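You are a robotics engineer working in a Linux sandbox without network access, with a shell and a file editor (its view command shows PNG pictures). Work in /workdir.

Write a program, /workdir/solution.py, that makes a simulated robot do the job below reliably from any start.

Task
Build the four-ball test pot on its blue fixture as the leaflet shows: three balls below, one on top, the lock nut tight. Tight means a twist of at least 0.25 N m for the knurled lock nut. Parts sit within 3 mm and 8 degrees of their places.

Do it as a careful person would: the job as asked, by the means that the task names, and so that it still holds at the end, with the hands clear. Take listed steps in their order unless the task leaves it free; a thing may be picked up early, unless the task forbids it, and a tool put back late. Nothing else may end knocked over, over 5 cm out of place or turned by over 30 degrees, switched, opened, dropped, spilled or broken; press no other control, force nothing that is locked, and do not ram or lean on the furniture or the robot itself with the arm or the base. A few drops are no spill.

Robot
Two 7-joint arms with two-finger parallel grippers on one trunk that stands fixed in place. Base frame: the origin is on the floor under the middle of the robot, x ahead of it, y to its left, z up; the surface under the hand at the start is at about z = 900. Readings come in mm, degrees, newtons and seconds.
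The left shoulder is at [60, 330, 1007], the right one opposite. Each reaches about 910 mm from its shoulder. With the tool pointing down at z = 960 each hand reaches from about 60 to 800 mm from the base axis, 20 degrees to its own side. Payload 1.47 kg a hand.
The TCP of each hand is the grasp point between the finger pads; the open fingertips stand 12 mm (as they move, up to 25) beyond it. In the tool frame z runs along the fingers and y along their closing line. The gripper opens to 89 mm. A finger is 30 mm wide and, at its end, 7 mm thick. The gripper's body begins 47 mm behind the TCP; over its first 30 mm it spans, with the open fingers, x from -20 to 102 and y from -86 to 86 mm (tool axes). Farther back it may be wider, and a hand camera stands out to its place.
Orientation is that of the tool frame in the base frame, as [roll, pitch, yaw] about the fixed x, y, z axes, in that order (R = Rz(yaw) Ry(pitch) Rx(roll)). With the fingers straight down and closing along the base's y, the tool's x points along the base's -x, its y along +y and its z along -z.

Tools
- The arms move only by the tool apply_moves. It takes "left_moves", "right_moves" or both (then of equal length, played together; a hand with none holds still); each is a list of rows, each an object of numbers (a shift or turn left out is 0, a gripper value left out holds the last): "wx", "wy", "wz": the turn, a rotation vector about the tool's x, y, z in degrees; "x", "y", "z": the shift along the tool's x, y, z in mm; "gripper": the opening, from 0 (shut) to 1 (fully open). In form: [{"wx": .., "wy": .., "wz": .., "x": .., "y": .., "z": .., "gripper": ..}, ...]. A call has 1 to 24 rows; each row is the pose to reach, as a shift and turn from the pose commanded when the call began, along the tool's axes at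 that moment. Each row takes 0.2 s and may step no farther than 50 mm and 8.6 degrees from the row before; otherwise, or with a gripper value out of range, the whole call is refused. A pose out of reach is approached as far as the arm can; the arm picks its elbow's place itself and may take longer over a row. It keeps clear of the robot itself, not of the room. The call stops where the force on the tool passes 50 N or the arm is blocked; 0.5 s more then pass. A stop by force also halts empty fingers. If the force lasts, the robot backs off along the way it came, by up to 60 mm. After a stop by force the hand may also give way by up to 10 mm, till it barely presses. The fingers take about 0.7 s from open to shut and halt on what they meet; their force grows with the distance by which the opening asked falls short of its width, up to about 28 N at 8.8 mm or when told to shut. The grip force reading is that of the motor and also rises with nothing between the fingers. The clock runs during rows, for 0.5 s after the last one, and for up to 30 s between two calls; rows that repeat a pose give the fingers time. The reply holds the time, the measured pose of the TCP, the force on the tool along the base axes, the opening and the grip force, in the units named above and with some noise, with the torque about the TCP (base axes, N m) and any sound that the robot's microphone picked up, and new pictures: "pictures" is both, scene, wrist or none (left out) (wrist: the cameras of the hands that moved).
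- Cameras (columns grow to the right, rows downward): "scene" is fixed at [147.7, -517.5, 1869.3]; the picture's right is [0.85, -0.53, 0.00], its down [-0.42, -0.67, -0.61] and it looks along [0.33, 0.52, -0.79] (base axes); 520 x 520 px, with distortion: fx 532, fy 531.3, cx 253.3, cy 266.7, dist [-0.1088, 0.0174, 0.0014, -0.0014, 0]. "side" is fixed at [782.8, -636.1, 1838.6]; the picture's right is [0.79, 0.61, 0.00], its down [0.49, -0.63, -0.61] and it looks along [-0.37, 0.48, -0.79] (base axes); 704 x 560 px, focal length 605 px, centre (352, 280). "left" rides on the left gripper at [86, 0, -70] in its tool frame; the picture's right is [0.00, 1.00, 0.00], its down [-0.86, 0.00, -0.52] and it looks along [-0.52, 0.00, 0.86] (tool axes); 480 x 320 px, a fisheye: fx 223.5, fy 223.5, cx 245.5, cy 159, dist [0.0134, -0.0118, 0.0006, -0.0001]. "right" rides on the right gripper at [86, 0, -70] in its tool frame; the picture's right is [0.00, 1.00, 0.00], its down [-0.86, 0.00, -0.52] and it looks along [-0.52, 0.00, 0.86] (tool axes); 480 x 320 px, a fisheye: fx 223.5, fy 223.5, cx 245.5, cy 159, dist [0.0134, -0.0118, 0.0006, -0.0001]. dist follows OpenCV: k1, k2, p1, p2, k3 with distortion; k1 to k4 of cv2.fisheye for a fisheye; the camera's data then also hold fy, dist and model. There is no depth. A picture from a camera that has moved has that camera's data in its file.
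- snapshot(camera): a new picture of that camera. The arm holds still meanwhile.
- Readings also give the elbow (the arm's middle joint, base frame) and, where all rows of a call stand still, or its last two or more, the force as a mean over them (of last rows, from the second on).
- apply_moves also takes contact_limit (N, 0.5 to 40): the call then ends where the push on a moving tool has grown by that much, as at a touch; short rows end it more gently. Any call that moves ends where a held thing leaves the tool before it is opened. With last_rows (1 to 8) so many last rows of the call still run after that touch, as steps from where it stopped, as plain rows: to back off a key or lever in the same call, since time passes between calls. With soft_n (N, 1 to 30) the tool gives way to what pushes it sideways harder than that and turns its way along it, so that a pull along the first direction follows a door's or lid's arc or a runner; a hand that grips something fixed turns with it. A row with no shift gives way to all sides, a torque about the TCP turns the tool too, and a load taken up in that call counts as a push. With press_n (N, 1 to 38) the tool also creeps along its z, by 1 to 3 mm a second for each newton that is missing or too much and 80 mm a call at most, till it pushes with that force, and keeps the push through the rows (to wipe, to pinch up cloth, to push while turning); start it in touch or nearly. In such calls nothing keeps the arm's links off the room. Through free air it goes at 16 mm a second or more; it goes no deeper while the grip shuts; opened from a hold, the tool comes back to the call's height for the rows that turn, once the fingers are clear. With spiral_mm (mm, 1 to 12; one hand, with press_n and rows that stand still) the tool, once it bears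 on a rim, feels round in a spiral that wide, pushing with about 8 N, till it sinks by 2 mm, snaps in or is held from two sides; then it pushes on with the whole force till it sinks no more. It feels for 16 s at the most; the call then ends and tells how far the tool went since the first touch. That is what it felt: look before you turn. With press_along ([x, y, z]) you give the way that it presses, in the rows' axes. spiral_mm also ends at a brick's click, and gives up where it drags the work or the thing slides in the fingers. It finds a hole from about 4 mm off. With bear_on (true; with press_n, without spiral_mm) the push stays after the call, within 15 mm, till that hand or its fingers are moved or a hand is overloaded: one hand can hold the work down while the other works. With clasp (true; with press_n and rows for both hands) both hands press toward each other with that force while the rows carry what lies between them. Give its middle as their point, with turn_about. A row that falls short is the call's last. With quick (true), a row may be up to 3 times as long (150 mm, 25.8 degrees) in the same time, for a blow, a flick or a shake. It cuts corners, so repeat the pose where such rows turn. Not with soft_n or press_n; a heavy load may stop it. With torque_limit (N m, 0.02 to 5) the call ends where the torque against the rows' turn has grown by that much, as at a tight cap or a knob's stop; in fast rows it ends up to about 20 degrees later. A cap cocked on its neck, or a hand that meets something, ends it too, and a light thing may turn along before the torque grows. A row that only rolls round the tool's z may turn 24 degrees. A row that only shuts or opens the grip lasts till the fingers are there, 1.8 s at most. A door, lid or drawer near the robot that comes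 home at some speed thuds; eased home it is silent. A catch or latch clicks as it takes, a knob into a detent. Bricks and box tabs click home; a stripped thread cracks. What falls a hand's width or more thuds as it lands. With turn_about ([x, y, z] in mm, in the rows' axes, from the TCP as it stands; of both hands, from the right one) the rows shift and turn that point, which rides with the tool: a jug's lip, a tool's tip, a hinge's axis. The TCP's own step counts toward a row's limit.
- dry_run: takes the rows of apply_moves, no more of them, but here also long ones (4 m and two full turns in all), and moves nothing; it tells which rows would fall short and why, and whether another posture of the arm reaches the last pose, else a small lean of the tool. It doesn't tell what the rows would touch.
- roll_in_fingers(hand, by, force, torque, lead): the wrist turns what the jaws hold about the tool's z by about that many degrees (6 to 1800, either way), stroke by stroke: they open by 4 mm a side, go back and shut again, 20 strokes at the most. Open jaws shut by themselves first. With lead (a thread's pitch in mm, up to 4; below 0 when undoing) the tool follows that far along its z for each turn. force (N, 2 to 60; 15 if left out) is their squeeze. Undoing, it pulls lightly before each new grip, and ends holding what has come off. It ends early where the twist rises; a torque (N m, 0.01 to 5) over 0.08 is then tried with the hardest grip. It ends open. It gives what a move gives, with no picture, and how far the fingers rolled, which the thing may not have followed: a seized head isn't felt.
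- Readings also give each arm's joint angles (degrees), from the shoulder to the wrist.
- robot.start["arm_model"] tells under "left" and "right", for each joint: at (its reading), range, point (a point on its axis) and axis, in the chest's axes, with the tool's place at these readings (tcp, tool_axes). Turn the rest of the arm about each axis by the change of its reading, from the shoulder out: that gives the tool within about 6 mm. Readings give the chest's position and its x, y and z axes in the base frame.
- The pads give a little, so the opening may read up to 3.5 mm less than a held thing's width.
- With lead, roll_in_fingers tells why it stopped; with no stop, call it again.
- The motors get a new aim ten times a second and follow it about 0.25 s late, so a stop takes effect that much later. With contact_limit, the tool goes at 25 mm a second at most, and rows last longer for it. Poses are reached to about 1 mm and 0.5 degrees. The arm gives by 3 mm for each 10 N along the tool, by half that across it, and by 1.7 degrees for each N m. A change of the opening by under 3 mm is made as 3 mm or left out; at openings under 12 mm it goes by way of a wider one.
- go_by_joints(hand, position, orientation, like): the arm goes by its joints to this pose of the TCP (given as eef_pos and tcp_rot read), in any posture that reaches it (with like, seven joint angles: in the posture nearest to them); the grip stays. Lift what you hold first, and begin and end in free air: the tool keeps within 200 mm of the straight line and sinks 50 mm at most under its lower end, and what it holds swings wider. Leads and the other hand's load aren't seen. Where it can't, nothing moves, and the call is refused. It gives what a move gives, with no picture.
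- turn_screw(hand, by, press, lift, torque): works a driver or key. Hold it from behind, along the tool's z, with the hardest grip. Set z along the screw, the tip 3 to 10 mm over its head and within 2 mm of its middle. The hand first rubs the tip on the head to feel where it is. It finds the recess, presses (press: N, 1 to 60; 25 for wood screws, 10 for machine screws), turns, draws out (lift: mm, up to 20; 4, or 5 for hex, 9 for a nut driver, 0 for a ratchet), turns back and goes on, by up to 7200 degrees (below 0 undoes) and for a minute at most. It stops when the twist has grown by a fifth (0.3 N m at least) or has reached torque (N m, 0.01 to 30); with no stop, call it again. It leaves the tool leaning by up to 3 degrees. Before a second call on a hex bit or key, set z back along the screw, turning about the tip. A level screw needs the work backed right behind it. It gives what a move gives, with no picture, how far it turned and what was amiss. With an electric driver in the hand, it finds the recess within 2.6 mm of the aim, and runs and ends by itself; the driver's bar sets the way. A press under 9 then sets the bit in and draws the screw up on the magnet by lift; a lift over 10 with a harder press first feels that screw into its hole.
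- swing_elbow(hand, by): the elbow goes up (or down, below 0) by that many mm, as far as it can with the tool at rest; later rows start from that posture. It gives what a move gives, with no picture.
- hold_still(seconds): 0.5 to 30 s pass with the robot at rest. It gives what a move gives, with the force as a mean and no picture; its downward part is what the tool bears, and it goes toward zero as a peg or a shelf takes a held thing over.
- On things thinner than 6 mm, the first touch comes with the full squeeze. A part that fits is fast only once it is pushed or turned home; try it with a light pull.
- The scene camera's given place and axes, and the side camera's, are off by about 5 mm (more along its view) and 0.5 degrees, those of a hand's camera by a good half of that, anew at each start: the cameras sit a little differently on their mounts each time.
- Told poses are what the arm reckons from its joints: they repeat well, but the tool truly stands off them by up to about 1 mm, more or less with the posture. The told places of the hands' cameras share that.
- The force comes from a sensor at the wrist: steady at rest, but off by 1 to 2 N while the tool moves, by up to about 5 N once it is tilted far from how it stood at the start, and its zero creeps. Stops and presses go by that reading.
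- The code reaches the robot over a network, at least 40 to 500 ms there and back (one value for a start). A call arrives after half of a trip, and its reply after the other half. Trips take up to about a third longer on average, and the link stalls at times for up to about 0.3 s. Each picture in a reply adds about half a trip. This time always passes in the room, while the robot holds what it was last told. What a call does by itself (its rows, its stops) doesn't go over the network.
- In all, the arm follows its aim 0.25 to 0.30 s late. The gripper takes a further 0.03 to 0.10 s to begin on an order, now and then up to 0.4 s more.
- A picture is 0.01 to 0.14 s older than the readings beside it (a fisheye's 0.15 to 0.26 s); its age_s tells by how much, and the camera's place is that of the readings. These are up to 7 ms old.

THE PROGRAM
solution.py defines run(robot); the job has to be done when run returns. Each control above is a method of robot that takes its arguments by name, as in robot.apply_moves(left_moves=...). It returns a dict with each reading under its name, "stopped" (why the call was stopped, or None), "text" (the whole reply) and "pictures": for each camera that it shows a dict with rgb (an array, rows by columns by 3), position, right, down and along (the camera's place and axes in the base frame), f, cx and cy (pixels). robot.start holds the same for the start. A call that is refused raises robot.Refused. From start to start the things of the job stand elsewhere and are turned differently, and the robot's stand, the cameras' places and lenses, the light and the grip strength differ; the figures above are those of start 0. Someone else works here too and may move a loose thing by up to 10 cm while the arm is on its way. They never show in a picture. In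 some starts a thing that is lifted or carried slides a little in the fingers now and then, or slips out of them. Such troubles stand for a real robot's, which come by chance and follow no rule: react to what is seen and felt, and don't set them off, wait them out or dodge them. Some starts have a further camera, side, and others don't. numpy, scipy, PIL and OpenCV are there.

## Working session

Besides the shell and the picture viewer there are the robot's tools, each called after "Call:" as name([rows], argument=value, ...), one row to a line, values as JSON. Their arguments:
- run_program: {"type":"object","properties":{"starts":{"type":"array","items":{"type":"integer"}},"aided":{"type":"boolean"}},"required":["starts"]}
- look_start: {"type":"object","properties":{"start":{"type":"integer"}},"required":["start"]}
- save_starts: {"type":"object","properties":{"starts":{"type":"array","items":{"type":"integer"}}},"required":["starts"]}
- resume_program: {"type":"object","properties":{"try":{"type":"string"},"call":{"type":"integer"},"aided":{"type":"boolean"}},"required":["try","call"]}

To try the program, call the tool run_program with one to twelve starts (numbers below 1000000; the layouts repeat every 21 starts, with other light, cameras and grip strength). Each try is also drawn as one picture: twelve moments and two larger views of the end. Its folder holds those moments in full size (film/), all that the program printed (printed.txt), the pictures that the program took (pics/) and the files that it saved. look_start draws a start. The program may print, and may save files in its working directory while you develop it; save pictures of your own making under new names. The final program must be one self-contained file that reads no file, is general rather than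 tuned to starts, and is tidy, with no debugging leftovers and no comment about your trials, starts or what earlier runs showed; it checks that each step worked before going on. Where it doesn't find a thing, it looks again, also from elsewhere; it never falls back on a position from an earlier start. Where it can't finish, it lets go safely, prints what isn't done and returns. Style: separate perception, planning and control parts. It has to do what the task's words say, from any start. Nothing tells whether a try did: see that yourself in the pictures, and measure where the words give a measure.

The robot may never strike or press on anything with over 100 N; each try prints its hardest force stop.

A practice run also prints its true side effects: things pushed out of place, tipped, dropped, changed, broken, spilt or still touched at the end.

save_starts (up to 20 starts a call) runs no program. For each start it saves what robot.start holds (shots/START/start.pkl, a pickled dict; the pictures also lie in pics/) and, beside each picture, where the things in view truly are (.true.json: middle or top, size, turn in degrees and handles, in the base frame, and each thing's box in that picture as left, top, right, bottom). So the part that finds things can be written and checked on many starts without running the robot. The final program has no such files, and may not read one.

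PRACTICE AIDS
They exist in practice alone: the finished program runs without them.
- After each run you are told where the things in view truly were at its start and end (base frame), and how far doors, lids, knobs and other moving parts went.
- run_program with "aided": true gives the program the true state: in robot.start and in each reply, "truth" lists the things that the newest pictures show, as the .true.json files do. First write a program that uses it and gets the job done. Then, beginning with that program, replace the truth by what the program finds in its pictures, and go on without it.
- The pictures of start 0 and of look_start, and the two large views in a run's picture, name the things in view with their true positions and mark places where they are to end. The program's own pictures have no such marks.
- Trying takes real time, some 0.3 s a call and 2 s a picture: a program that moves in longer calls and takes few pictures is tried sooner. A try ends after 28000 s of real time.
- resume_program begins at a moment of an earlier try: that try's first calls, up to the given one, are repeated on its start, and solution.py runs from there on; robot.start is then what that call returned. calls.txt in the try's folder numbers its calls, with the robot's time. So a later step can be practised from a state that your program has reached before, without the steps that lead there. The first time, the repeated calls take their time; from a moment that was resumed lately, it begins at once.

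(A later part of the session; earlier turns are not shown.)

```bash
cd /workdir; cat src/f_plan.py
```

```text
# ======================================================================================
# Planning
# ======================================================================================

class Trouble(Exception):
    """A step went otherwise than planned; at is where a new look may tell more."""

    def __init__(self, message, at=None):
        super().__init__(message)
        self.at = at


class NoWay(Trouble):
    """The hand can't get there."""


def hand_frame(at, azimuth, lean=0.0):
    """The tool pointing down with its camera side toward azimuth, and its fingers leaning that way."""
    return Frame(np.array(at, float), turn_z(azimuth) @ np.diag([1.0, -1.0, -1.0]) @ turn_y(lean))


def hand_angles(tool):
    """The azimuth and lean of a tool frame."""
    azimuth = heading(tool.axes[:, 1]) + 90
    return azimuth, float(np.degrees(np.arctan2(tool.axes[:, 2] @ toward(azimuth), -tool.axes[2, 2])))


class Kinematics:
    """One arm's joints, from the model that the robot gives."""

    MAX_TWIST = 150.0       # how far the camera side may turn from pointing away from the shoulder
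    LEAST_BEND = 35.0       # of the elbow

    def __init__(self, start, hand):
        model = start["arm_model"][hand]
        chest = Frame(np.array(start["chest position"], float), np.array(start["chest axes"], float).T)
        self.rest, self.limits = np.array(model["at"]), np.array(model["range"])
        self.points, self.axes = chest.place(model["point"]), np.array(model["axis"]) @ chest.axes.T
        self.axes /= np.linalg.norm(self.axes, axis=1, keepdims=True)
        self.tcp = chest.place(model["tcp"])
        self.tool_axes = Rotation.from_matrix(chest.axes @ np.array(model["tool_axes"]).T).as_matrix()
        self.shoulder, self.sense = self.points[0], np.sign(self.axes[0, 2])

    def outward(self, at):
        return heading(np.asarray(at)[:2] - self.shoulder[:2])

    def twist(self, tool):
        return wrap(hand_angles(tool)[0] - self.outward(tool.at))

    def forward(self, joints):
        """For rows of joint angles: TCPs, tool axes, and a point and the direction of each joint's axis."""
        turn, shift = np.tile(np.eye(3), (len(joints), 1, 1)), np.zeros((len(joints), 3))
        points, axes = [], []
        for i in range(7):
            points.append(turn @ self.points[i] + shift)
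            axes.append(turn @ self.axes[i])
            turn = turn @ Rotation.from_rotvec(np.outer(joints[:, i] - self.rest[i], self.axes[i]), degrees=True).as_matrix()
            shift = points[-1] - turn @ self.points[i]
        return turn @ self.tcp + shift, turn @ self.tool_axes, np.stack(points, 1), np.stack(axes, 1)

    def inverse(self, tools):
        """Elbow-up joint angles for these tool frames, and which of them are reached."""
        at, axes = np.array([tool.at for tool in tools]), np.array([tool.axes for tool in tools])
        twists = np.array([self.twist(tool) for tool in tools])
        joints = np.tile([0, 15, 0, 90, 0, 70, 0.0], (len(tools), 1))
        joints[:, 0], joints[:, 6] = [self.sense * self.outward(p) for p in at], -self.sense * twists
        for step in range(32):
            tcp, turned, points, pivots = self.forward(joints)
            miss = np.hstack([(at - tcp) / 300, Rotation.from_matrix(axes @ turned.transpose(0, 2, 1)).as_rotvec()])
            effect = np.concatenate([np.cross(pivots, tcp[:, None] - points) / 300, pivots], 2)
            upright = np.diag([0, 0, 3e-3, 0, 1e-3, 0, 0]) * (step < 22)
            change = np.linalg.solve(effect @ effect.transpose(0, 2, 1) + upright + 1e-3 * np.eye(7),
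                                     effect @ miss[..., None] - (np.radians(joints) @ upright)[..., None])
            joints = np.clip(joints + np.clip(np.degrees(change[..., 0]), -15, 15), *(self.limits + (6, -6)).T)
            joints[:, 3] = np.clip(joints[:, 3], self.LEAST_BEND, 158)
        return joints, (np.linalg.norm(miss, axis=1) < 1e-3) & (np.abs(twists) <= self.MAX_TWIST) & (joints[:, 5] > 8)

    def between(self, start, goal, pace=40.0, turn_pace=8.0):
        """Tool frames along the straight way, turning the way round that the wrist allows."""
        (_, lean0), (_, lean1) = hand_angles(start), hand_angles(goal)
        azimuth0, azimuth1 = (self.outward(tool.at) + self.twist(tool) for tool in (start, goal))
        if abs(wrap(azimuth1 - azimuth0)) < 15:
            azimuth1 = azimuth0 + wrap(azimuth1 - azimuth0)
        count = max(np.linalg.norm(goal.at - start.at) / pace, np.hypot(azimuth1 - azimuth0, lean1 - lean0) / turn_pace)
        return [hand_frame(start.at + share * (goal.at - start.at), azimuth0 + share * (azimuth1 - azimuth0),
                           lean0 + share * (lean1 - lean0))
                for share in np.linspace(0, 1, int(np.ceil(max(count, 1))) + 1)[1:]]

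    def swing(self, joints0, joints1):
        """Tool frames along the way that the joints take from one posture to another."""
        count = int(np.abs(np.subtract(joints1, joints0))[:6].max() / 1.5 + abs(joints1[6] - joints0[6]) / 12) + 2
        tcp, axes, _, _ = self.forward(np.linspace(joints0, joints1, count))
        return [Frame(at, turned) for at, turned in zip(tcp, axes)]


def box_skin(box, spacing):
    grids = [np.linspace(a, b, int(np.ceil((b - a) / spacing)) + 1) for a, b in zip(box[0::2], box[1::2])]
    points = np.array(list(product(*grids)))
    return points[np.any((points == box[0::2]) | (points == box[1::2]), axis=1)]


@lru_cache(maxsize=None)
def hand_skin(gap):
    """Points on the hand in the tool frame, and the room that each needs beyond the asked margin."""
    skins = [box_skin(box, 5 if i < 2 else 10 if i < 8 else 24) for i, box in enumerate(hand_boxes(gap))]
    return np.vstack(skins), np.concatenate([np.full(len(skin), 0 if i < 4 else 5) for i, skin in enumerate(skins)])


def clearance(scene, tools, gap, load=None, skip=(), table=True):
    """For each tool frame, the least room between the hand with its load and the things on the table."""
    points, extra = hand_skin(round(gap))
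    if load:
        held = load.hold.place(skin(load.kind))
        points, extra = np.vstack([points, held]), np.concatenate([extra, np.zeros(len(held))])
    placed = np.array([tool.place(points) for tool in tools])
    room = scene.distance(placed, skip)
    if table:
        room = np.minimum(room, placed[..., 2] - TABLE_Z)
    return (room - extra).min(1)


def arm_is_clear(scene, kinematics, joints):
    """For rows of joint angles: whether wrist and forearm keep off the leaflet."""
    _, _, points, _ = kinematics.forward(joints)
    return scene.distance(np.linspace(points[:, 5], points[:, 3], 8)).min(0) > 70


def first_feasible(scene, kinematics, tools, gap, margin, wanted=lambda tool: True):
    """The first of these tool frames that the arm reaches with room to spare, or None."""
    for first in range(0, len(tools), 60):
        batch = tools[first:first + 60]
        joints, reached = kinematics.inverse(batch)
        for tool, good in zip(batch, reached & arm_is_clear(scene, kinematics, joints)):
            if good and wanted(tool) and clearance(scene, [tool], gap)[0] > margin:
                return tool
    return None


def plan_view(scene, kinematics, target, azimuth, distance, floor, strict=1.0, slant=0.0):
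    """A tool frame from which the open hand's camera sees the target, from about this far and this slant.

    The camera side points toward azimuth as nearly as strict asks; the TCP stays above floor.
    """
    options = []
    for turn, lean, down, side, far in product((0, -25, 25, -50, 50, -90, 90), (0, 15, 30, 45), (-20, -5, 8),
                                               (0, -20, 20), (1, 1.25, 1.6, 2)):
        tool = hand_frame((0, 0, 0), azimuth + turn, lean)
        ray = tool.axes @ Rotation.from_euler("xy", (side, -CAMERA_LEAN - down), degrees=True).apply((0, 0, 1))
        tool = tool.shifted(target - far * distance * ray - tool.axes @ CAMERA_AT)
        askew = abs(np.degrees(np.arccos(-ray[2])) - slant)
        if tool.at[2] >= floor:
            options.append((strict * abs(turn) + 100 * (far - 1) + askew + 0.3 * abs(side) + 0.5 * lean, tool))
    tools = [tool for _, tool in sorted(options, key=lambda option: option[0])]
    bare = replace(scene, loose=[], built=[], fixture=None, board=None)
    return first_feasible(scene, kinematics, tools, FULL_GAP, 20, lambda tool: bare.in_sight(tool.place(CAMERA_AT), target))


def plan_rise(kinematics, tool, height):
    """The tool frame this much higher, leaned as far as it takes for the arm to reach it; or None."""
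    azimuth, lean = hand_angles(tool)
    tools = [hand_frame(tool.raised(height).at, azimuth, lean + more) for more in (0, 5, -5, 10, -10, 15, -15, 22, -22)]
    return next(compress(tools, kinematics.inverse(tools)[1]), None)


# Ways for the hand to leave a place upward: (cost, pull toward the shoulder per mm of rise, veer of that pull, added lean).
EXITS = ((0, 0, 0, 0), (42, 0.6, 0, 0), (140, 2, 0, 0), (150, 0, 0, 12), (150, 0, 0, -12), (200, 0, 0, 25), (200, 0, 0, -25),
         (220, 1, 60, 0), (220, 1, -60, 0), (240, 0.6, 0, 18), (280, 1, 80, 15), (280, 1, -80, 15))


def backed_off(kinematics, tool, height, way):
    """The tool frame after leaving by one of the exits to this height."""
    rise, (_, pull, veer, more), (azimuth, lean) = max(height - tool.at[2], 0), way, hand_angles(tool)
    at = tool.at + (0, 0, rise) - pull * max(rise, 40) * toward(kinematics.outward(tool.at) + veer)
    return hand_frame(at, azimuth, lean + more) if more else Frame(at, tool.axes) if rise or pull else tool


def plan_route(scene, kinematics, start, joints, goal, gap, load=None):
    """Legs (tool frame, joint angles or None for a straight line) from start to goal, as low as is safe.

    Without the joint angles at the start, all legs are straight.
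    """
    room = dict(zip((start, goal), np.minimum(clearance(scene, [start, goal], gap, load) - 1, 8)))
    far = start.distance(goal) > 90 or Rotation.from_matrix(start.axes.T @ goal.axes).magnitude() > np.radians(25)
    by_joints = far and load is None and joints is not None

    def line_is_free(a, b, need):
        tools = kinematics.between(a, b, 12.0)
        return clearance(scene, tools, gap, load).min() >= need and kinematics.inverse(tools[::3] + [b])[1].all()

    @lru_cache(maxsize=None)
    def gate(end, height, way):
        tool = backed_off(kinematics, end, height, way)
        return tool if tool is end or line_is_free(end, tool, room[end]) else None

    lowest, highest = sorted((start.at[2], goal.at[2]))
    heights = [lowest] + [highest + lift for lift in (0, 20, 45, 80, 130, 200, 270)]
    for height, out, back in sorted(product(heights, EXITS, EXITS), key=lambda way: way[0] + way[1][0] + way[2][0])[:400]:
        up = gate(start, height, out)
        over = up and gate(goal, height, back)
        if not over:
            continue
        if by_joints:
            (posture,), (reached,) = kinematics.inverse([over])
            swing = kinematics.swing(joints if up is start else posture_near(kinematics, joints, up), posture)
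            free = reached and clearance(scene, swing, gap).min() >= 22
        else:
            posture, free = None, line_is_free(up, over, 12 if far else min(room.values()))
        if free:
            return [(up, None)] * (up is not start) + [(over, posture)] + [(goal, None)] * (over is not goal)
    raise NoWay("no free way for the hand")


def posture_near(kinematics, joints, tool):
    """About the posture that the arm has after going straight from these joint angles to the tool frame."""
    joints = np.array([joints], float)
    for _ in range(12):
        tcp, turned, points, pivots = kinematics.forward(joints)
        miss = np.hstack([(tool.at - tcp[0]) / 300, Rotation.from_matrix(tool.axes @ turned[0].T).as_rotvec()])
        effect = np.hstack([np.cross(pivots[0], tcp[0] - points[0]) / 300, pivots[0]])
        joints += np.degrees(np.linalg.solve(effect @ effect.T + 1e-3 * np.eye(7), effect @ miss)).clip(-8, 8)
    return joints[0]
```

```bash
cd /workdir; cat src/g_grasp.py src/h_control.py
```

```text
HOVER = 30.0            # how far above a grasp the hand stops to look, at least
SEAT_LEANS = (0, 5, 10)
LEAST_LEAN, MOST_LEAN = -40, 50     # beyond these the camera or the hand's body meets the table


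@dataclass
class Grasp:
    """A way to take a part: with which hand, how it will sit in the fingers, and how wide they open."""
    hand: str
    load: Load
    axes: np.ndarray    # of the part's frame as it lies; a round part's are turned to suit the hand
    gap: float
    cost: float

    def tool(self, frame):
        return self.load.tool_for(Frame(frame.at, self.axes))

    def hover(self, frame):
        return self.tool(frame).raised(headroom(self.load, self.tool(frame)))


def fingertip_corners(gap):
    return corners((-FINGER_HALF_WIDTH, FINGER_HALF_WIDTH, 0, 0, fingertip(gap), fingertip(gap)))[::4]


def headroom(load, tool):
    """How far the fingers have to rise from this grip to be well clear of the part."""
    top, tips = tool.carry(load.hold).place(skin(load.kind, False)), tool.place(fingertip_corners(2 * load.kind.radius))
    return max(HOVER, top[:, 2].max() - tips[:, 2].min() + 12)


def planned_load(kind, lean, offset=0, spin=0, edge=None):
    """An upright part between leaning fingers; their ends cross its axis at the height edge, offset along their width.

    Without edge, their lowest corner is at the part's grip height.
    """
    if edge is None:
        edge = kind.grip_height + (FINGER_HALF_WIDTH + offset) * np.sin(np.radians(lean))
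    tool = hand_frame((0, 0, 0), 0, lean)
    tool = tool.shifted(np.array([0, 0, edge]) - tool.axes @ (offset, 0, fingertip(2 * kind.radius)))
    return Load(kind, tool.inverse().carry(Frame.level(0, 0, 0, spin)), lean)


def resting(load, at, azimuth):
    """The load's frame when a hand with this azimuth has set it down with its middle over this place."""
    item = Item(load.kind, hand_frame((0, 0, 0), azimuth, load.lean).carry(load.hold))
    return item.frame.shifted(at - (*item.middle[:2], item.frame.place(skin(load.kind))[:, 2].min()))


def reachable(scene, kinematics, *series):
    """For lists of tool frames of equal length: at which indices the arm reaches all of them."""
    joints, reached = kinematics.inverse([tool for tools in series for tool in tools])
    return (reached & arm_is_clear(scene, kinematics, joints)).reshape(len(series), -1).all(0)


def room_for(scene, grasp, item):
    """The least room round the open hand on its way down to the part, and the same with the table aside."""
    tool, hover = grasp.tool(item.frame), grasp.hover(item.frame)
    skip = [item] * (item.kind is not POT)
    return (clearance(scene, [tool.raised(2), tool.raised(12), hover], grasp.gap, skip=skip).min(),
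            clearance(scene, [tool.raised(2), hover], grasp.gap, skip=skip, table=False).min())


def is_possible(scene, arms, grasp, item, margin):
    tools = [grasp.tool(item.frame)], [grasp.hover(item.frame)]
    return room_for(scene, grasp, item)[0] > margin and reachable(scene, arms[grasp.hand], *tools)[0]


def times_failed(scene, tool):
    return sum(tool.distance(other) < 25 and abs(tool.axes[:, 1] @ other.axes[:, 1]) > 0.9 for other in scene.failures)


def plan_grasps(scene, hand, kinematics, item, lean):
    """For an upright part: the grasps with this lean that the arm reaches and that leave room, the best first."""
    kind, outward, options = item.kind, kinematics.outward(item.frame.at), []
    azimuths = item.frame.yaw + np.array([0, 180, -20, 20, -40, 40, 160, 200, 140, 220]) if kind is POT else outward + np.arange(-135, 136, 15)
    for azimuth, offset, slack in product(azimuths, (0, -8, 8) if lean == 0 else (-9,), (18, 11)):
        yaw = item.frame.yaw if kind is POT else azimuth
        cost = 0.04 * abs(wrap(azimuth - outward)) + 0.08 * abs(wrap(azimuth - yaw)) + 0.6 * abs(offset) + (18 - slack)
        options.append(Grasp(hand, planned_load(kind, lean, offset, yaw - azimuth), turn_z(yaw), 2 * kind.radius + slack, cost))
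    good = reachable(scene, kinematics, *([pose(grasp, item.frame) for grasp in options] for pose in (Grasp.tool, Grasp.hover)))
    grasps = []
    for grasp in compress(options, good):
        room, beside = room_for(scene, grasp, item)
        if room > 3:
            seen = scene.in_sight(grasp.hover(item.frame).place(CAMERA_AT), item.middle, [item])
            extra = 3 * max(9 - beside, 0) + 30 * (not seen) + 25 * times_failed(scene, grasp.tool(item.frame))
            grasps.append(replace(grasp, cost=grasp.cost + extra))
    return sorted(grasps, key=lambda grasp: grasp.cost)


@lru_cache(maxsize=None)
def plan_holds(kind, lean, set_lean):
    """Ways to hold a part at this lean to its axis that let the hand set it down, as (cost, offset, edge)."""
    band = np.outer(np.arange(0.5, kind.outline[1][1], 0.5), (0, 0, 1)) if kind is not BALL else np.array([[0, 0, BALL_R]] * 24)
    tip, (points, extra), holds = fingertip(2 * kind.radius), hand_skin(FULL_GAP), []
    for offset, edge in product(np.arange(-12, 13, 3), np.arange(-1, kind.outline[1][1] + 2, 1.5)):
        load = replace(planned_load(kind, lean, offset, 0, edge), lean=set_lean)
        x, _, z = load.hold.place(band).T
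        contact = 0.5 * np.sum((np.abs(x) < FINGER_HALF_WIDTH - 2) & (z < tip - 0.5 - 1.5 * (kind is BALL)) & (z > tip - 30))
        tool = load.tool_for(resting(load, np.zeros(3), 0))
        sunk = 1.5 - tool.place(fingertip_corners(2 * kind.radius))[:, 2].min()
        if contact >= 4 and sunk < 5 and tool.place(points[extra > 0])[:, 2].min() > 4:
            holds.append((40 / min(contact, 16) + 3 * max(sunk, 0) + 0.2 * abs(offset), offset, edge))
    return sorted(holds)


def plan_any_grasp(scene, arms, item):
    """The best grasp with which either hand can set a part down as nearly upright as it gets, or None.

    The fingers close along a level diameter; changing the hand's lean then turns the part about that line.
    """
    kind, axis, options = item.kind, item.frame.axes[:, 2], []
    ways = [(azimuth, lean) for azimuth in heading(axis) + np.arange(0, 360, 15) for lean in range(LEAST_LEAN, MOST_LEAN + 1, 5)
            if abs(axis @ toward(azimuth + 90)) < 0.12]
    tools = [hand_frame(item.middle, *way) for way in ways]
    tools = [tool.shifted(-15 * tool.axes[:, 2]) for tool in tools]
    for hand, kinematics in arms.items():
        good = reachable(scene, kinematics, tools, [tool.raised(HOVER + 10) for tool in tools])
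        for (azimuth, lean), tool in compress(zip(ways, tools), good):
            tilt = np.degrees(np.arctan2(axis @ toward(azimuth), axis[2]))
            axes = turn_z(azimuth) @ turn_y(tilt)
            spin = heading(item.frame.axes[:, 0] @ axes) if kind is POT else 0
            effort = (0.15 * abs(lean) + 0.03 * abs(kinematics.twist(tool)) + 25 * times_failed(scene, tool)
                      + 0.02 * np.linalg.norm(tool.at - kinematics.shoulder))
            for rest, penalty in ((0, 0), (5, 6), (-5, 6), (10, 15), (-10, 15), (90, 80), (-90, 80), (5 * round(tilt / 5), 160)):
                set_lean = wrap(5 * round(tilt / 5) + lean - rest)
                if LEAST_LEAN <= set_lean <= MOST_LEAN and abs(rest) < abs(tilt) + 15:
                    for cost, offset, edge in plan_holds(kind, wrap(set_lean + rest), set_lean):
                        options.append((cost + effort + penalty + 0.05 * abs(set_lean), hand, axes @ turn_z(spin),
                                        (tilt + lean, offset, spin, edge), set_lean))
    return first_with_room(scene, arms, item, sorted(options, key=lambda option: option[0]))


def first_with_room(scene, arms, item, options):
    """Of plan_any_grasp's options, the first that the arm reaches and that leaves the most room that can be had."""
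    width = 2 * item.kind.radius
    for slack, margin in ((16, 3.0), (10, 2.5), (7, 1.2), (7, 0.2)):
        tips = np.vstack([box_skin(box, 5) for box in hand_boxes(width + slack)[:2]])
        for first in range(0, len(options), 200):
            grasps = [Grasp(hand, replace(planned_load(item.kind, *hold), lean=lean), axes, width + slack, cost)
                      for cost, hand, axes, hold, lean in options[first:first + 200]]
            placed = np.array([grasp.tool(item.frame).place(tips) for grasp in grasps])
            room = np.minimum(scene.distance(placed, [item] * (item.kind is not POT)), placed[..., 2] - TABLE_Z + 1.5).min(1)
            for grasp in compress(grasps, room > margin):
                if is_possible(scene, arms, grasp, item, margin - 1):
                    return grasp
    return None


def plan_rough_grasp(scene, arms, item):
    """A grasp from whichever side there is room, good only for bringing a part out into the open; or None."""
    points, options = item.frame.place(skin(item.kind, False)), []
    for (hand, kinematics), turn, lean in product(arms.items(), range(-90, 91, 15), range(0, 41, 10)):
        tool = hand_frame(item.middle, kinematics.outward(item.middle) + turn, lean)
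        width = 2 * np.abs(tool.local(points)[:, 1]).max()
        tool = tool.raised(max(points[:, 2].min() + 2 - tool.place(fingertip_corners(item.kind.height))[:, 2].min(), 0))
        load = Load(item.kind, tool.inverse().carry(item.frame), lean, rough=True)
        options.append(Grasp(hand, load, item.frame.axes, width + 12, width + 0.3 * lean + 25 * times_failed(scene, tool)))
    return next((grasp for grasp in sorted(options, key=lambda grasp: grasp.cost) if is_possible(scene, arms, grasp, item, 1)), None)


def plan_setting(scene, kinematics, load, frames, above):
    """The first of these frames of the load at which the hand can set it down, coming from so far above; or None."""
    tools = [load.tool_for(frame) for frame in frames]
    for frame, tool in compress(zip(frames, tools), reachable(scene, kinematics, tools, [tool.raised(above) for tool in tools])):
        if clearance(scene, [tool, tool.raised(above)], 2 * load.kind.radius + 12, load, table=False).min() > 8:
            return frame
    return None


def azimuths_at(kinematics, at):
    return [kinematics.outward(at) + turn for turn in sorted(range(-135, 136, 15), key=abs)]


def seat_setting(scene, kinematics, load, step, fixture):
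    """plan_setting for a step's seat."""
    at = fixture.place(step.seat) + (0, 0, step.drop)
    frames = [Frame(at, turn_z(yaw)) for yaw in ([fixture.yaw] if step.kind is POT else azimuths_at(kinematics, at))]
    return plan_setting(replace(scene, built=[], fixture=None), kinematics, load, frames, step.approach)


def plan_direct(scene, arms, item, step):
    """The best grasp with which one hand brings the part to its seat, or None."""
    rest, best = replace(scene, loose=[other for other in scene.loose if other is not item]), None
    for lean, (hand, kinematics) in product(SEAT_LEANS, arms.items()):
        extra = 2.0 * lean + 0.01 * np.linalg.norm(item.frame.at - kinematics.shoulder)
        if best and best.cost < extra:
            continue
        for grasp in plan_grasps(scene, hand, kinematics, item, lean)[:12 if item.kind is POT else 2]:
            if seat_setting(rest, kinematics, grasp.load, step, scene.fixture):
                if not best or grasp.cost + extra < best.cost:
                    best = replace(grasp, cost=grasp.cost + extra)
                break
    return best


def settled(frame):
    """The frame of a part that was let go on the table: from a small tilt it drops onto its foot."""
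    return frame if frame.tilt > 2 * UPRIGHT else Frame.level(*frame.at[:2], yaw=frame.yaw)


def gets_on(scene, arms, item, step):
    """Whether the next grasp can bring the part to the step's seat or, if it is not upright, much nearer to that."""
    scene = replace(scene, loose=scene.loose + [item])
    if item.frame.tilt < UPRIGHT:
        return plan_direct(scene, arms, item, step) is not None
    grasp = plan_any_grasp(scene, arms, item)
    return grasp is not None and resting(grasp.load, item.frame.at, 0).tilt < max(item.frame.tilt - 40, 2 * UPRIGHT)


def plan_spot(scene, arms, hand, load, near, step=None):
    """A free place on the table where the hand can set its load down, and from which it gets on to the step's seat."""
    spots = np.array([(x, y, TABLE_Z) for x in np.arange(340, 721, 20.0) for y in np.arange(-360, 361, 20.0)])
    room = scene.distance(spots + (0, 0, 5)) - load.kind.radius
    stretch = np.max([np.linalg.norm(spots - kinematics.shoulder, axis=1) for kinematics in arms.values()], axis=0)
    cost = np.linalg.norm(spots - near, axis=1) + 4 * np.maximum(60 - room, 0) + 2 * np.maximum(stretch - 660, 0)
    fallback = None
    for at in spots[np.argsort(cost)][room[np.argsort(cost)] > 20][:60]:
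        frames = [resting(load, at, azimuth) for azimuth in azimuths_at(arms[hand], at)]
        turn_matters = load.kind is POT or frames[0].tilt > 2 * UPRIGHT
        for some in ([frame] for frame in frames[::3]) if turn_matters else (frames,):
            frame = plan_setting(scene, arms[hand], load, some, HOVER + 10)
            fallback = fallback or frame
            if frame and (not step or load.rough or gets_on(scene, arms, Item(load.kind, settled(frame)), step)):
                return frame
    if not fallback:
        raise NoWay(f"no free place for the {load.kind.name}")
    return fallback


def plan_turning(scene, kinematics, item):
    """Tool frames (above, at) for upright fingers round a part on the fixture, or None."""
    load, at = planned_load(item.kind, 0), item.frame.at
    frames = [Frame(at, turn_z(azimuth)) for azimuth in azimuths_at(kinematics, at)]
    frame = plan_setting(replace(scene, built=[], fixture=None), kinematics, load, frames, 0)
    above = frame and plan_rise(kinematics, load.tool_for(frame), headroom(load, load.tool_for(frame)))
    return (above, load.tool_for(frame)) if above else None


def plan_touch(scene, kinematics, at, azimuth):
    """A tool frame that has the shut fingertips at this point, or None."""
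    tools = [hand_frame(at, azimuth + turn, lean) for lean in (0, 5, 10, 15) for turn in (0, -45, 45, -90, 90)]
    tools = [tool.shifted(-fingertip(0) * tool.axes[:, 2]) for tool in tools]
    good = reachable(scene, kinematics, tools, [tool.raised(15) for tool in tools])
    return next(compress(tools, good), None)


def plan_ball_seat(fixture, bedded):
    """The step for the next lower ball: clear of those in the cup, and near one of the leaflet's three places."""
    angles = np.arange(-180, 180, 3.0)
    seats = TRIO_R * toward(angles) + (0, 0, TRIO_Z)
    room = np.min([np.linalg.norm(fixture.place(seats) - ball.at, axis=1) for ball in bedded] + [0 * angles + 13.6], axis=0)
    off = np.abs(wrap(np.subtract.outer(angles, TRIO_ANGLES))).min(1)
    return replace(LOWER_BALL, seat=tuple(seats[np.argmax(room - 0.005 * off)]))


def trio_error(fixture, bedded):
    """By how much the three lower balls are turned from the leaflet's places."""
    feet = fixture.local([ball.at for ball in bedded])
    thrice = [toward(3 * (heading(foot) - TRIO_ANGLES[0])) for foot in feet - feet.mean(0)]
    return heading(np.sum(thrice, axis=0)) / 3

# ======================================================================================
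# Control
# ======================================================================================

class Slip(Trouble):
    """The load has left the fingers."""


class Arm:
    """One arm with its gripper and camera; the only place where the robot is called."""

    def __init__(self, robot, hand):
        self.robot, self.hand = robot, hand
        self.kinematics = Kinematics(robot.start, hand)
        self.mount = np.zeros(6)
        self.load = None
        self.aim = None
        self._read(robot.start)

    def _read(self, reply):
        """Keeps the readings.  Rows count from the pose last asked, which the measured one only scatters round."""
        reading = lambda name: reply[f"{self.hand}_{name}"]
        measured = Rotation.from_euler("xyz", reading("tcp_rot"), degrees=True)
        self.tool = Frame(np.array(reading("eef_pos"), float), measured.as_matrix())
        aim = self.aim or self.tool
        near = not reply["stopped"] and np.linalg.norm(aim.at - self.tool.at) < 2
        aligned = (measured.inv() * Rotation.from_matrix(aim.axes)).magnitude() < np.radians(0.8)
        self.aim = Frame((aim.at + self.tool.at) / 2 if near else self.tool.at, aim.axes if aligned else self.tool.axes)
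        self.gap, self.joints = reading("finger_gap"), np.array(reading("joint angles"))
        self.force, self.moment = np.array(reading("wrist_force")), np.array(reading("moment"))
        return reply

    def _call(self, name, **arguments):
        try:
            return self._read(getattr(self.robot, name)(**arguments))
        except self.robot.Refused as refusal:
            self.aim = self.tool
            raise NoWay(f"{name} was refused: {refusal}") from None

    def _rows(self, rows, **options):
        return self._call("apply_moves", **{f"{self.hand}_moves": rows}, **options)

    def follow(self, tools, **options):
        """Goes through these tool frames; tells whether something stopped the hand."""
        while tools:
            aim, rows = self.aim, []
            for tool in tools[:20]:
                turn = Rotation.from_matrix(aim.axes.T @ tool.axes).as_rotvec(degrees=True)
                rows.append(dict(zip(("x", "y", "z", "wx", "wy", "wz"), map(float, (*aim.local(tool.at), *turn)))))
            self.aim, tools = tools[len(rows) - 1], tools[len(rows):]
            stopped = self._rows(rows, **options)["stopped"]
            if self.load:
                self.check_grip()
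            if stopped:
                return True
        return False

    def line(self, goal, pace=40.0):
        """A straight move through free air."""
        for _ in range(3):
            if self.follow(self.kinematics.between(self.aim, goal, pace)):
                raise Trouble("the hand was stopped on its way", self.tool.at)
            if np.linalg.norm(self.tool.at - goal.at) < 3.5:
                return
        raise Trouble("the hand fell short")

    def feel(self, goal, limit=3.0, pace=3.0):
        """A slow straight move that ends at a touch; tells whether it touched."""
        return self.follow(self.kinematics.between(self.aim, goal, pace), contact_limit=limit)

    def swing(self, goal, posture):
        """A move by the joints, which also brings the elbow back up."""
        orientation = Rotation.from_matrix(goal.axes).as_euler("xyz", degrees=True)
        self.aim = goal
        reply = self._call("go_by_joints", hand=self.hand, position=goal.at.tolist(), orientation=orientation.tolist(),
                           like=posture.tolist())
        if reply["stopped"]:
            raise Trouble("the hand was stopped on its way", self.tool.at)

    def _take_route(self, scene, goal, joints):
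        for tool, posture in plan_route(scene, self.kinematics, self.aim, joints, goal, self.gap, self.load):
            if posture is None:
                self.line(tool, 30.0 if self.load else 45.0)
            else:
                self.swing(tool, posture)

    def travel(self, scene, goal):
        """Goes to the goal clear of all things: by the joints where that is possible, else in straight lines."""
        try:
            self._take_route(scene, goal, self.joints)
        except NoWay:
            self._take_route(scene, goal, None)

    def set_gap(self, gap):
        self._rows([{"gripper": float(np.clip(gap / FULL_GAP, 0, 1))}])

    def look(self):
        picture = self.robot.snapshot(camera=self.hand)["pictures"][self.hand]
        return View(picture, self.hand, self.tool, self.gap, self.mount)

    def rise(self, height):
        goal = plan_rise(self.kinematics, self.aim, height)
        if goal:
            self.line(goal)

    def grip(self, load):
        """Shuts the fingers on a part and checks by their gap that they have it."""
        least, most = load.gaps
        self.set_gap(least - 5.5 if least > 20 else 0)
        if not least < self.gap < most:
            self.set_gap(most + 9.5)
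            raise Trouble(f"the fingers did not get the {load.kind.name}", self.tool.at)
        self.load = load

    def check_grip(self):
        if self.gap < self.load.gaps[0] - 0.5:
            kind = self.load.kind
            self.release()
            raise Slip(f"the {kind.name} has slipped from the fingers", self.tool.at)

    def release(self):
        load, self.load = self.load, None
        self.set_gap(load.gaps[1] + (5.5 if load.kind is BALL else 9.5))

    def set_down(self):
        """Lowers the load till something bears it, and lets go."""
        self.feel(self.aim.raised(TABLE_Z - self.aim.at[2]))
        self.release()
        self.rise(60)

    def press(self, force, spiral=None):
        """Pushes straight down; with spiral, feels round that far for the way in."""
        options = {"spiral_mm": spiral} if spiral else {}
        self._rows([{}] * 5, press_n=force, press_along=(-self.aim.axes[2]).tolist(), **options)
        self.check_grip()

    def roll(self, turn, **options):
        """Turns what is between the fingers, clockwise from above; tells how far, and whether the twist was reached."""
        reply = self._call("roll_in_fingers", hand=self.hand, by=float(turn), **options)
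        return reply["fingers rolled"], "torque" in (reply["stopped"] or "")
```

```bash
cd /workdir; cat src/i_job.py
```

```text
# ======================================================================================
# The job
# ======================================================================================

SIDE = {"left": 1, "right": -1}
PATIENCE = 48           # how many things are tried, at the most, to get one step further
SWEEP_EFFORT = 8        # how many of them a search of the whole table counts for


class Workshop:
    """The two arms and what they know of the table: looking for things, taking them and setting them down."""

    def __init__(self, robot):
        self.arms = {hand: Arm(robot, hand) for hand in HANDS}
        self.kinematics = {hand: arm.kinematics for hand, arm in self.arms.items()}
        self.arm = self.arms[HANDS[0]]      # the one at work
        self.parked = set()
        self.scene = Scene()
        self.fixtures = {}                  # the fixture's frame as each arm reckons it
        self.doubts = []                    # places that need a new look
        self.unsteady = set()               # kinds that may have come to rest in any attitude
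        self.sweeps = 0
        self.effort = 0                     # spent since the job last got further
        self.first_views = [View(picture, hand, self.arms[hand].tool, self.arms[hand].gap, self.arms[hand].mount)
                            for hand, picture in robot.start["pictures"].items() if hand in HANDS]

    # ---- hands ----

    def park(self, hand):
        if hand not in self.parked:
            self.arms[hand].travel(self.scene, hand_frame((300, 450 * SIDE[hand], 1150), 0))
            self.parked.add(hand)

    def call_up(self, hand):
        """The arm, with the other one out of its way."""
        for other in HANDS:
            if other != hand:
                self.park(other)
        self.parked.discard(hand)
        self.arm = self.arms[hand]
        return self.arm

    def arms_for(self, at):
        """The arms, the handier for this place first."""
        return sorted(self.arms.values(), key=lambda arm: np.linalg.norm(at - arm.kinematics.shoulder) - 90 * (arm is self.arm))

    # ---- looking ----

    def look_at(self, hand, target, azimuth, distance, floor, strict=1.0, slant=0.0):
        """A view of the target as a list, empty if the arm can't get one."""
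        tool = plan_view(self.scene, self.kinematics[hand], np.asarray(target, float), azimuth, distance, floor, strict, slant)
        if not tool:
            return []
        arm = self.call_up(hand)
        try:
            arm.travel(self.scene, tool)
        except NoWay:
            return []
        return [arm.look()]

    def sweep(self):
        """Views of the whole table, each time from other places."""
        views, self.first_views = self.first_views, []
        aside, azimuth = 50 * min(self.sweeps, 1) * toward(130 * self.sweeps), (0, 40, -40)[self.sweeps % 3]
        self.sweeps, self.effort = self.sweeps + 1, self.effort + SWEEP_EFFORT
        for hand in HANDS:
            arm = self.call_up(hand)
            arm.travel(self.scene, hand_frame((520, 120 * SIDE[hand], 1200), 0, 58))
            arm.set_gap(FULL_GAP)
            views.append(arm.look())
            if not self.fixtures:
                score, leaflet = search_leaflet(views)
                self.scene.leaflet = leaflet if score > 0.45 else self.scene.leaflet
            for x, y in ((380, 90), (380, 330), (580, 330), (780, 330), (780, 90), (580, 90)):
                views += self.look_at(hand, aside + (x, y * SIDE[hand], TABLE_Z), azimuth, 250, TABLE_Z + 140)
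        return views

    def survey(self):
        """Finds the fixture, sets the cameras right by it, and finds the parts."""
        scene, views = self.scene, self.sweep()
        score, fixture = search_fixture(views)
        if score < 0.3:
            raise Trouble("the blue fixture was not found")
        scene.fixture, middle, fixtures = fixture, fixture.place((26, 0, PLATE_H)), {}
        for hand in reversed(HANDS):
            for turn in (-110, 0, 110):
                views += self.look_at(hand, middle, self.kinematics[hand].outward(middle) + turn * SIDE[hand], 170, TABLE_Z + 90)
            own = views_of([view for view in views if view.hand == hand], middle, 7)
            self.arms[hand].mount[:], fixtures[hand] = calibrate(own, fixture)
        scene.fixture, self.fixtures = fixtures[self.arms_for(middle)[0].hand], fixtures
        score, board = search_board(views)
        scene.board = board if score > 0.4 else None
        self.take_stock(views, WORK_AREA, trust=True)

    def look_around(self, at, reach=150):
        """Looks over the table round this place and puts right what is known of it."""
        if self.arm.tool.at[2] < TABLE_Z + 120:
            self.arm.rise(55)
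        arm, views = self.arms_for(at)[0], []
        outward = arm.kinematics.outward(at)
        self.call_up(arm.hand).set_gap(FULL_GAP)
        for shift in np.vstack([np.zeros(3), 0.6 * reach * toward(outward + np.array([45, 135, 225, 315]))]):
            views += self.look_at(arm.hand, (*(at + shift)[:2], TABLE_Z), outward, 220, TABLE_Z + 120, 0.3)
        self.take_stock(views, (at[:2] - reach, at[:2] + reach))

    def look_closely(self, at):
        """Near, slanting views of this place from three sides."""
        hand, views = self.arms_for(at)[0].hand, []
        for turn in (-90, 0, 90):
            views += self.look_at(hand, at, self.kinematics[hand].outward(at) + turn, 150, at[2] + 65, 0.5, 30)
        return views

    def take_stock(self, views, area, trust=False):
        """Brings the loose things in this area up to date; with trust, plain balls on the table need no close look."""
        scene = self.scene
        scene.loose = stock_of_parts(views, scene, area)
        for kind in TURNED_PARTS:
            if scene.missing(kind) or kind in self.unsteady:
                self.find_fallen(views, kind, widened(area))
        for votes, ball in locate_balls(views, scene, widened(area))[:scene.missing(BALL) + 3] if scene.missing(BALL) else ():
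            if scene.missing(BALL) and votes > 0.15:
                if not (trust and votes > 0.36 and ball.frame.at[2] == TABLE_Z):
                    ball = confirm_ball(self.look_closely(ball.middle), scene, ball)
                scene.loose += [ball] if ball else []

    def find_fallen(self, views, kind, area):
        """Looks for a part that may rest in any attitude, and on anything."""
        rest = replace(self.scene, loose=[item for item in self.scene.loose if item.kind is not kind])
        for guess in guess_fallen(views, rest, kind, area)[:3]:
            near = self.look_closely(guess.middle)
            if near:
                score, item = fit_fallen(near, rest, kind, guess.middle)
                if score > 0.2:
                    self.scene.loose = rest.loose + [facing_as_before(item, self.scene.loose)]
                    self.unsteady.discard(kind)
                    return

    def look_at_stack(self):
        """A view straight down on the last part that was put on the fixture."""
        step = STEPS[len(self.scene.built) - 1]
        top = self.scene.fixture.place((35 * (step.kind is POT), 0, step.entry))
        for arm in self.arms_for(top):
            azimuth = hand_angles(arm.tool)[0] if arm.tool.distance(self.scene.fixture) < 100 else arm.kinematics.outward(top)
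            for view in self.look_at(arm.hand, top, azimuth, 130, top[2] + 50, 0.5):
                return view
        raise Trouble("no camera gets a view of the fixture")

    # ---- handling ----

    def pick(self, item, grasp):
        """Takes a loose part, after a close look at it."""
        scene = self.scene
        scene.failures.append(grasp.tool(item.frame))
        arm = self.call_up(grasp.hand)
        arm.travel(scene, grasp.hover(item.frame))
        arm.set_gap(grasp.gap)
        scene.loose.remove(item)
        frame = relocate(arm.look(), item, 8, scene.hiders(item.middle))
        if not frame:
            raise Trouble(f"the {item.kind.name} is not where it was", item.frame.at)
        self.unsteady.add(item.kind)
        if arm.feel(grasp.tool(frame)) and arm.tool.at[2] > grasp.tool(frame).at[2] + 1.5:
            raise Trouble(f"the fingers met something on their way to the {item.kind.name}", frame.at)
        arm.grip(grasp.load)
        scene.failures.pop()
        arm.line(arm.aim.raised(20 if frame.at[2] < TABLE_Z + 15 else 35), 10)
        return arm

    def put_down(self, arm, step=None):
        """Sets the load on a free piece of table, from which it can get to the step's seat."""
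        load = arm.load
        frame = plan_spot(self.scene, self.kinematics, arm.hand, load, arm.tool.carry(load.hold).at, step)
        tool = load.tool_for(frame)
        arm.travel(self.scene, tool.raised(20))
        arm.feel(tool.raised(-4))
        arm.release()
        if load.rough or frame.tilt > 2 * UPRIGHT:
            self.doubts.append(frame.at)
        else:
            self.unsteady.discard(load.kind)
        self.scene.loose.append(Item(load.kind, settled(frame)))
        arm.rise(headroom(load, tool))

    def free_hand(self, step=None):
        """Gets rid of a load that did not reach its seat: on a free piece of table or, failing that, right below."""
        try:
            self.put_down(self.arm, step)
        except NoWay:
            self.scene.failures.append(self.arm.tool)
            self.doubts.append(self.arm.tool.at)
            self.arm.set_down()

    def move_aside(self, item, step):
        grasp = plan_any_grasp(self.scene, self.kinematics, item) or plan_rough_grasp(self.scene, self.kinematics, item)
        if not grasp:
            raise Trouble(f"no hand can take the {item.kind.name}", item.frame.at)
        self.put_down(self.pick(item, grasp), step)

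    def touch(self, height):
        """By how much the top of the stack stands above this height over the table, felt with shut fingertips."""
        for arm in self.arms_for(self.scene.fixture.at):
            at = self.fixtures[arm.hand].place((0, 0, height))
            tool = plan_touch(self.scene, arm.kinematics, at, arm.kinematics.outward(at))
            if tool:
                self.call_up(arm.hand).set_gap(0)
                arm.travel(self.scene, tool.raised(15))
                arm.feel(tool.raised(-5), 4)
                above = arm.tool.at[2] - tool.at[2]
                arm.line(tool.raised(15))
                return above
        raise Trouble("no hand reaches the fixture")

    def straddle(self, item):
        """Brings open, upright fingers round a part on the fixture."""
        for arm in self.arms_for(item.frame.at):
            at = self.fixtures[arm.hand].place((0, 0, item.frame.at[2] - self.scene.fixture.at[2]))
            tools = plan_turning(self.scene, arm.kinematics, Item(item.kind, Frame(at)))
            if tools:
                self.call_up(arm.hand).travel(self.scene, tools[0])
                arm.set_gap(2 * item.kind.radius + 12)
                if arm.feel(tools[1]) and arm.tool.at[2] > tools[1].at[2] + 3:
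                    raise Trouble(f"the fingers met something on their way round the {item.kind.name}", at)
                return arm, tools[0]
        raise Trouble(f"no hand can turn the {item.kind.name}")


class Job(Workshop):
    """Goes through the leaflet's steps and checks each one."""

    def __init__(self, robot):
        super().__init__(robot)
        self.checked = 0        # how many of the built parts have been found to sit right
        self.bedded = []        # frames of the balls last seen in the cup
        self.turned = 0.0       # how far the lock nut has been screwed on

    def step_for(self, kind):
        return next((step for step in STEPS[len(self.scene.built):] if step.kind is kind), None)

    # ---- placing ----

    def lower(self, arm, step, frame):
        """Brings the part in the fingers over its seat and feels it down to this frame."""
        arm.travel(self.scene, arm.load.tool_for(frame).raised(step.approach))
        if step.kind is not BALL:
            arm.load = refit_load(arm.look(), arm.load)
        goal = arm.load.tool_for(frame)
        arm.feel(goal if step.kind is BALL else goal.raised(-3))
        for spiral in () if step.kind is BALL else (None, 3):
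            if arm.tool.at[2] > goal.at[2] + 2:
                arm.press(8, spiral)
        if arm.tool.at[2] > goal.at[2] + (6 if step.kind is BALL else 2.5):
            arm.line(goal.raised(step.approach), 10)
            raise Trouble(f"the {step.kind.name} does not go home", frame.at)
        arm.release()

    def seat(self, arm, step):
        """Puts the part in the fingers in its seat.  If it slips out right above that, the check will tell."""
        load = arm.load
        frame = seat_setting(self.scene, arm.kinematics, load, step, self.fixtures[arm.hand])
        if not frame:
            raise Trouble(f"the hand can't bring the {step.kind.name} to its seat")
        try:
            self.lower(arm, step, frame)
        except Slip:
            if arm.tool.carry(load.hold).distance(frame) > 25:
                raise
        self.scene.built.append(Item(step.kind, frame.raised(-step.drop)))
        self.unsteady.discard(step.kind)
        if step.kind is NUT:
            self.turned = 0.0
        arm.rise(headroom(load, arm.tool))

    def fetch(self, step):
        """Takes the step's part to its seat, or as far toward it as one grasp can."""
        items = [item for item in self.scene.loose if item.kind is step.kind]
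        if not items:
            self.take_stock(self.sweep(), WORK_AREA)
            if all(item.kind is not step.kind for item in self.scene.loose):
                raise Trouble(f"the {step.kind.name} was not found")
            return
        if step is LOWER_BALL:
            step = plan_ball_seat(self.scene.fixture, self.bedded)
        options = [(plan_direct(self.scene, self.kinematics, item, step), item) for item in items]
        grasp, item = min(options, key=lambda option: option[0].cost if option[0] else np.inf)
        if grasp:
            self.seat(self.pick(item, grasp), step)
        else:
            self.move_aside(item, step)

    # ---- finishing and checking ----

    def count_lower_balls(self):
        """Looks into the cup and books the balls that lie there; tells how far a full set is turned from its places."""
        view, built = self.look_at_stack(), self.scene.built
        self.bedded = locate_bedded(view, self.fixtures[view.hand])[:len(TRIO_ANGLES)]
        booked = len(built)
        built[STEPS.index(LOWER_BALL):] = [Item(BALL, frame) for frame in self.bedded]
        if len(built) < booked:
            raise Trouble("a ball is missing from the cup", self.scene.fixture.at)
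        return trio_error(self.fixtures[view.hand], self.bedded) if len(self.bedded) == len(TRIO_ANGLES) else None

    def check_lower_balls(self):
        """Once three balls lie in the cup, beds them and turns them to their places."""
        if self.count_lower_balls() is None:
            return True
        for _ in range(4):
            if self.touch(TRIO_Z + BALL.height) > 2.5:
                return False
            error = self.count_lower_balls()
            if abs(error) < 10:
                break
            arm, above = self.straddle(next(item for item in self.scene.built if item.kind is CUP))
            arm.roll(error, force=10)
            arm.line(above)
        return True

    def is_in_place(self, lift=0.0):
        """Whether a look shows the last part in its seat, or so far above it."""
        *beneath, item = self.scene.built
        return is_seated(self.look_at_stack(), Item(item.kind, item.frame.raised(lift)), beneath)

    def tighten(self):
        """Screws the lock nut down till it takes the full twist without turning; takes it off again if it binds early."""
        standing = max(STEPS[len(self.scene.built) - 1].drop - self.turned * PITCH / 360, 0)
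        if not self.is_in_place(standing):
            return False
        arm, above = self.straddle(Item(NUT, self.scene.built[-1].frame.raised(max(standing, 2))))
        for _ in range(6):
            turned, tight = arm.roll(720, force=30, torque=TIGHT, lead=PITCH)
            self.turned += turned
            if tight and turned < 45:
                break
        home = tight and self.turned > NUT_TURN - 340
        if not home:
            self.unscrew(arm)
        arm.line(above)
        return home and self.is_in_place()

    def unscrew(self, arm):
        """Turns the lock nut back till it is off its thread."""
        for _ in range(6):
            self.turned += arm.roll(-540, force=60, lead=-PITCH)[0]
            if self.turned < -180 or arm.gap < 2 * NUT.radius + 3:
                break
        arm.set_gap(2 * NUT.radius + 12)

    def chuck_is_in_place(self):
        views = self.look_closely(self.scene.built[-1].middle)
        return holds_chuck(views, self.fixtures[self.arm.hand].place(STEPS[-1].seat))

    def check(self):
        """Finishes and checks the last step; takes it back if its part is not in its place."""
        built = self.scene.built
        step = STEPS[len(built) - 1]
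        if step is LOWER_BALL:
            good = self.check_lower_balls()
        elif step is TOP_BALL:
            good = abs(self.touch(step.seat[2] + BALL.height)) < 3
        elif step.kind is NUT:
            good = self.tighten()
        elif step.kind is CHUCK:
            good = self.chuck_is_in_place()
        else:
            good = self.is_in_place()
        if not good:
            self.unsteady.add(built.pop().kind)
            raise Trouble(f"the {step.kind.name} is not in its place", self.scene.fixture.at)
        self.checked = len(built)

    # ---- the whole ----

    def advance(self):
        """Does whatever is due next."""
        scene = self.scene
        astray = [item for item in scene.loose if item.frame.at[2] > TABLE_Z + 3 or item.frame.tilt > UPRIGHT]
        if not self.fixtures:
            self.survey()
        elif self.arm.load:
            self.free_hand(self.step_for(self.arm.load.kind))
        elif self.doubts:
            self.look_around(self.doubts.pop())
        elif astray:
            item = max(astray, key=lambda item: item.middle[2])
            self.move_aside(item, self.step_for(item.kind))
        elif self.checked < len(scene.built):
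            self.check()
        else:
            self.fetch(STEPS[len(scene.built)])

    def build(self):
        furthest = 0
        while self.checked < len(STEPS) and self.effort < PATIENCE:
            self.effort += 1
            try:
                self.advance()
                if self.checked > furthest:
                    self.effort, furthest = 0, self.checked
            except Trouble as trouble:
                print(f"Trouble: {trouble}.")
                if trouble.at is not None and self.fixtures:
                    self.doubts.append(trouble.at)
                    if np.linalg.norm((trouble.at - self.scene.fixture.at)[:2]) < 80:
                        self.checked = max(len(self.scene.built) - 1, 0)

    def finish(self):
        """Sets down any load, clears the hands away and reports."""
        arm = self.arm
        for action in (lambda: arm.load and self.free_hand(), lambda: arm.load and arm.set_down(), lambda: self.park(arm.hand)):
            try:
                action()
            except Trouble as trouble:
                print(f"Trouble: {trouble}.")
        undone = [step.kind.name for step in STEPS[self.checked:]]
        print("Not done: " + ", ".join(undone) + "." if undone else "The test pot is built and its lock nut is tight.")


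def run(robot):
    job = Job(robot)
    try:
        job.build()
    finally:
        job.finish()
```

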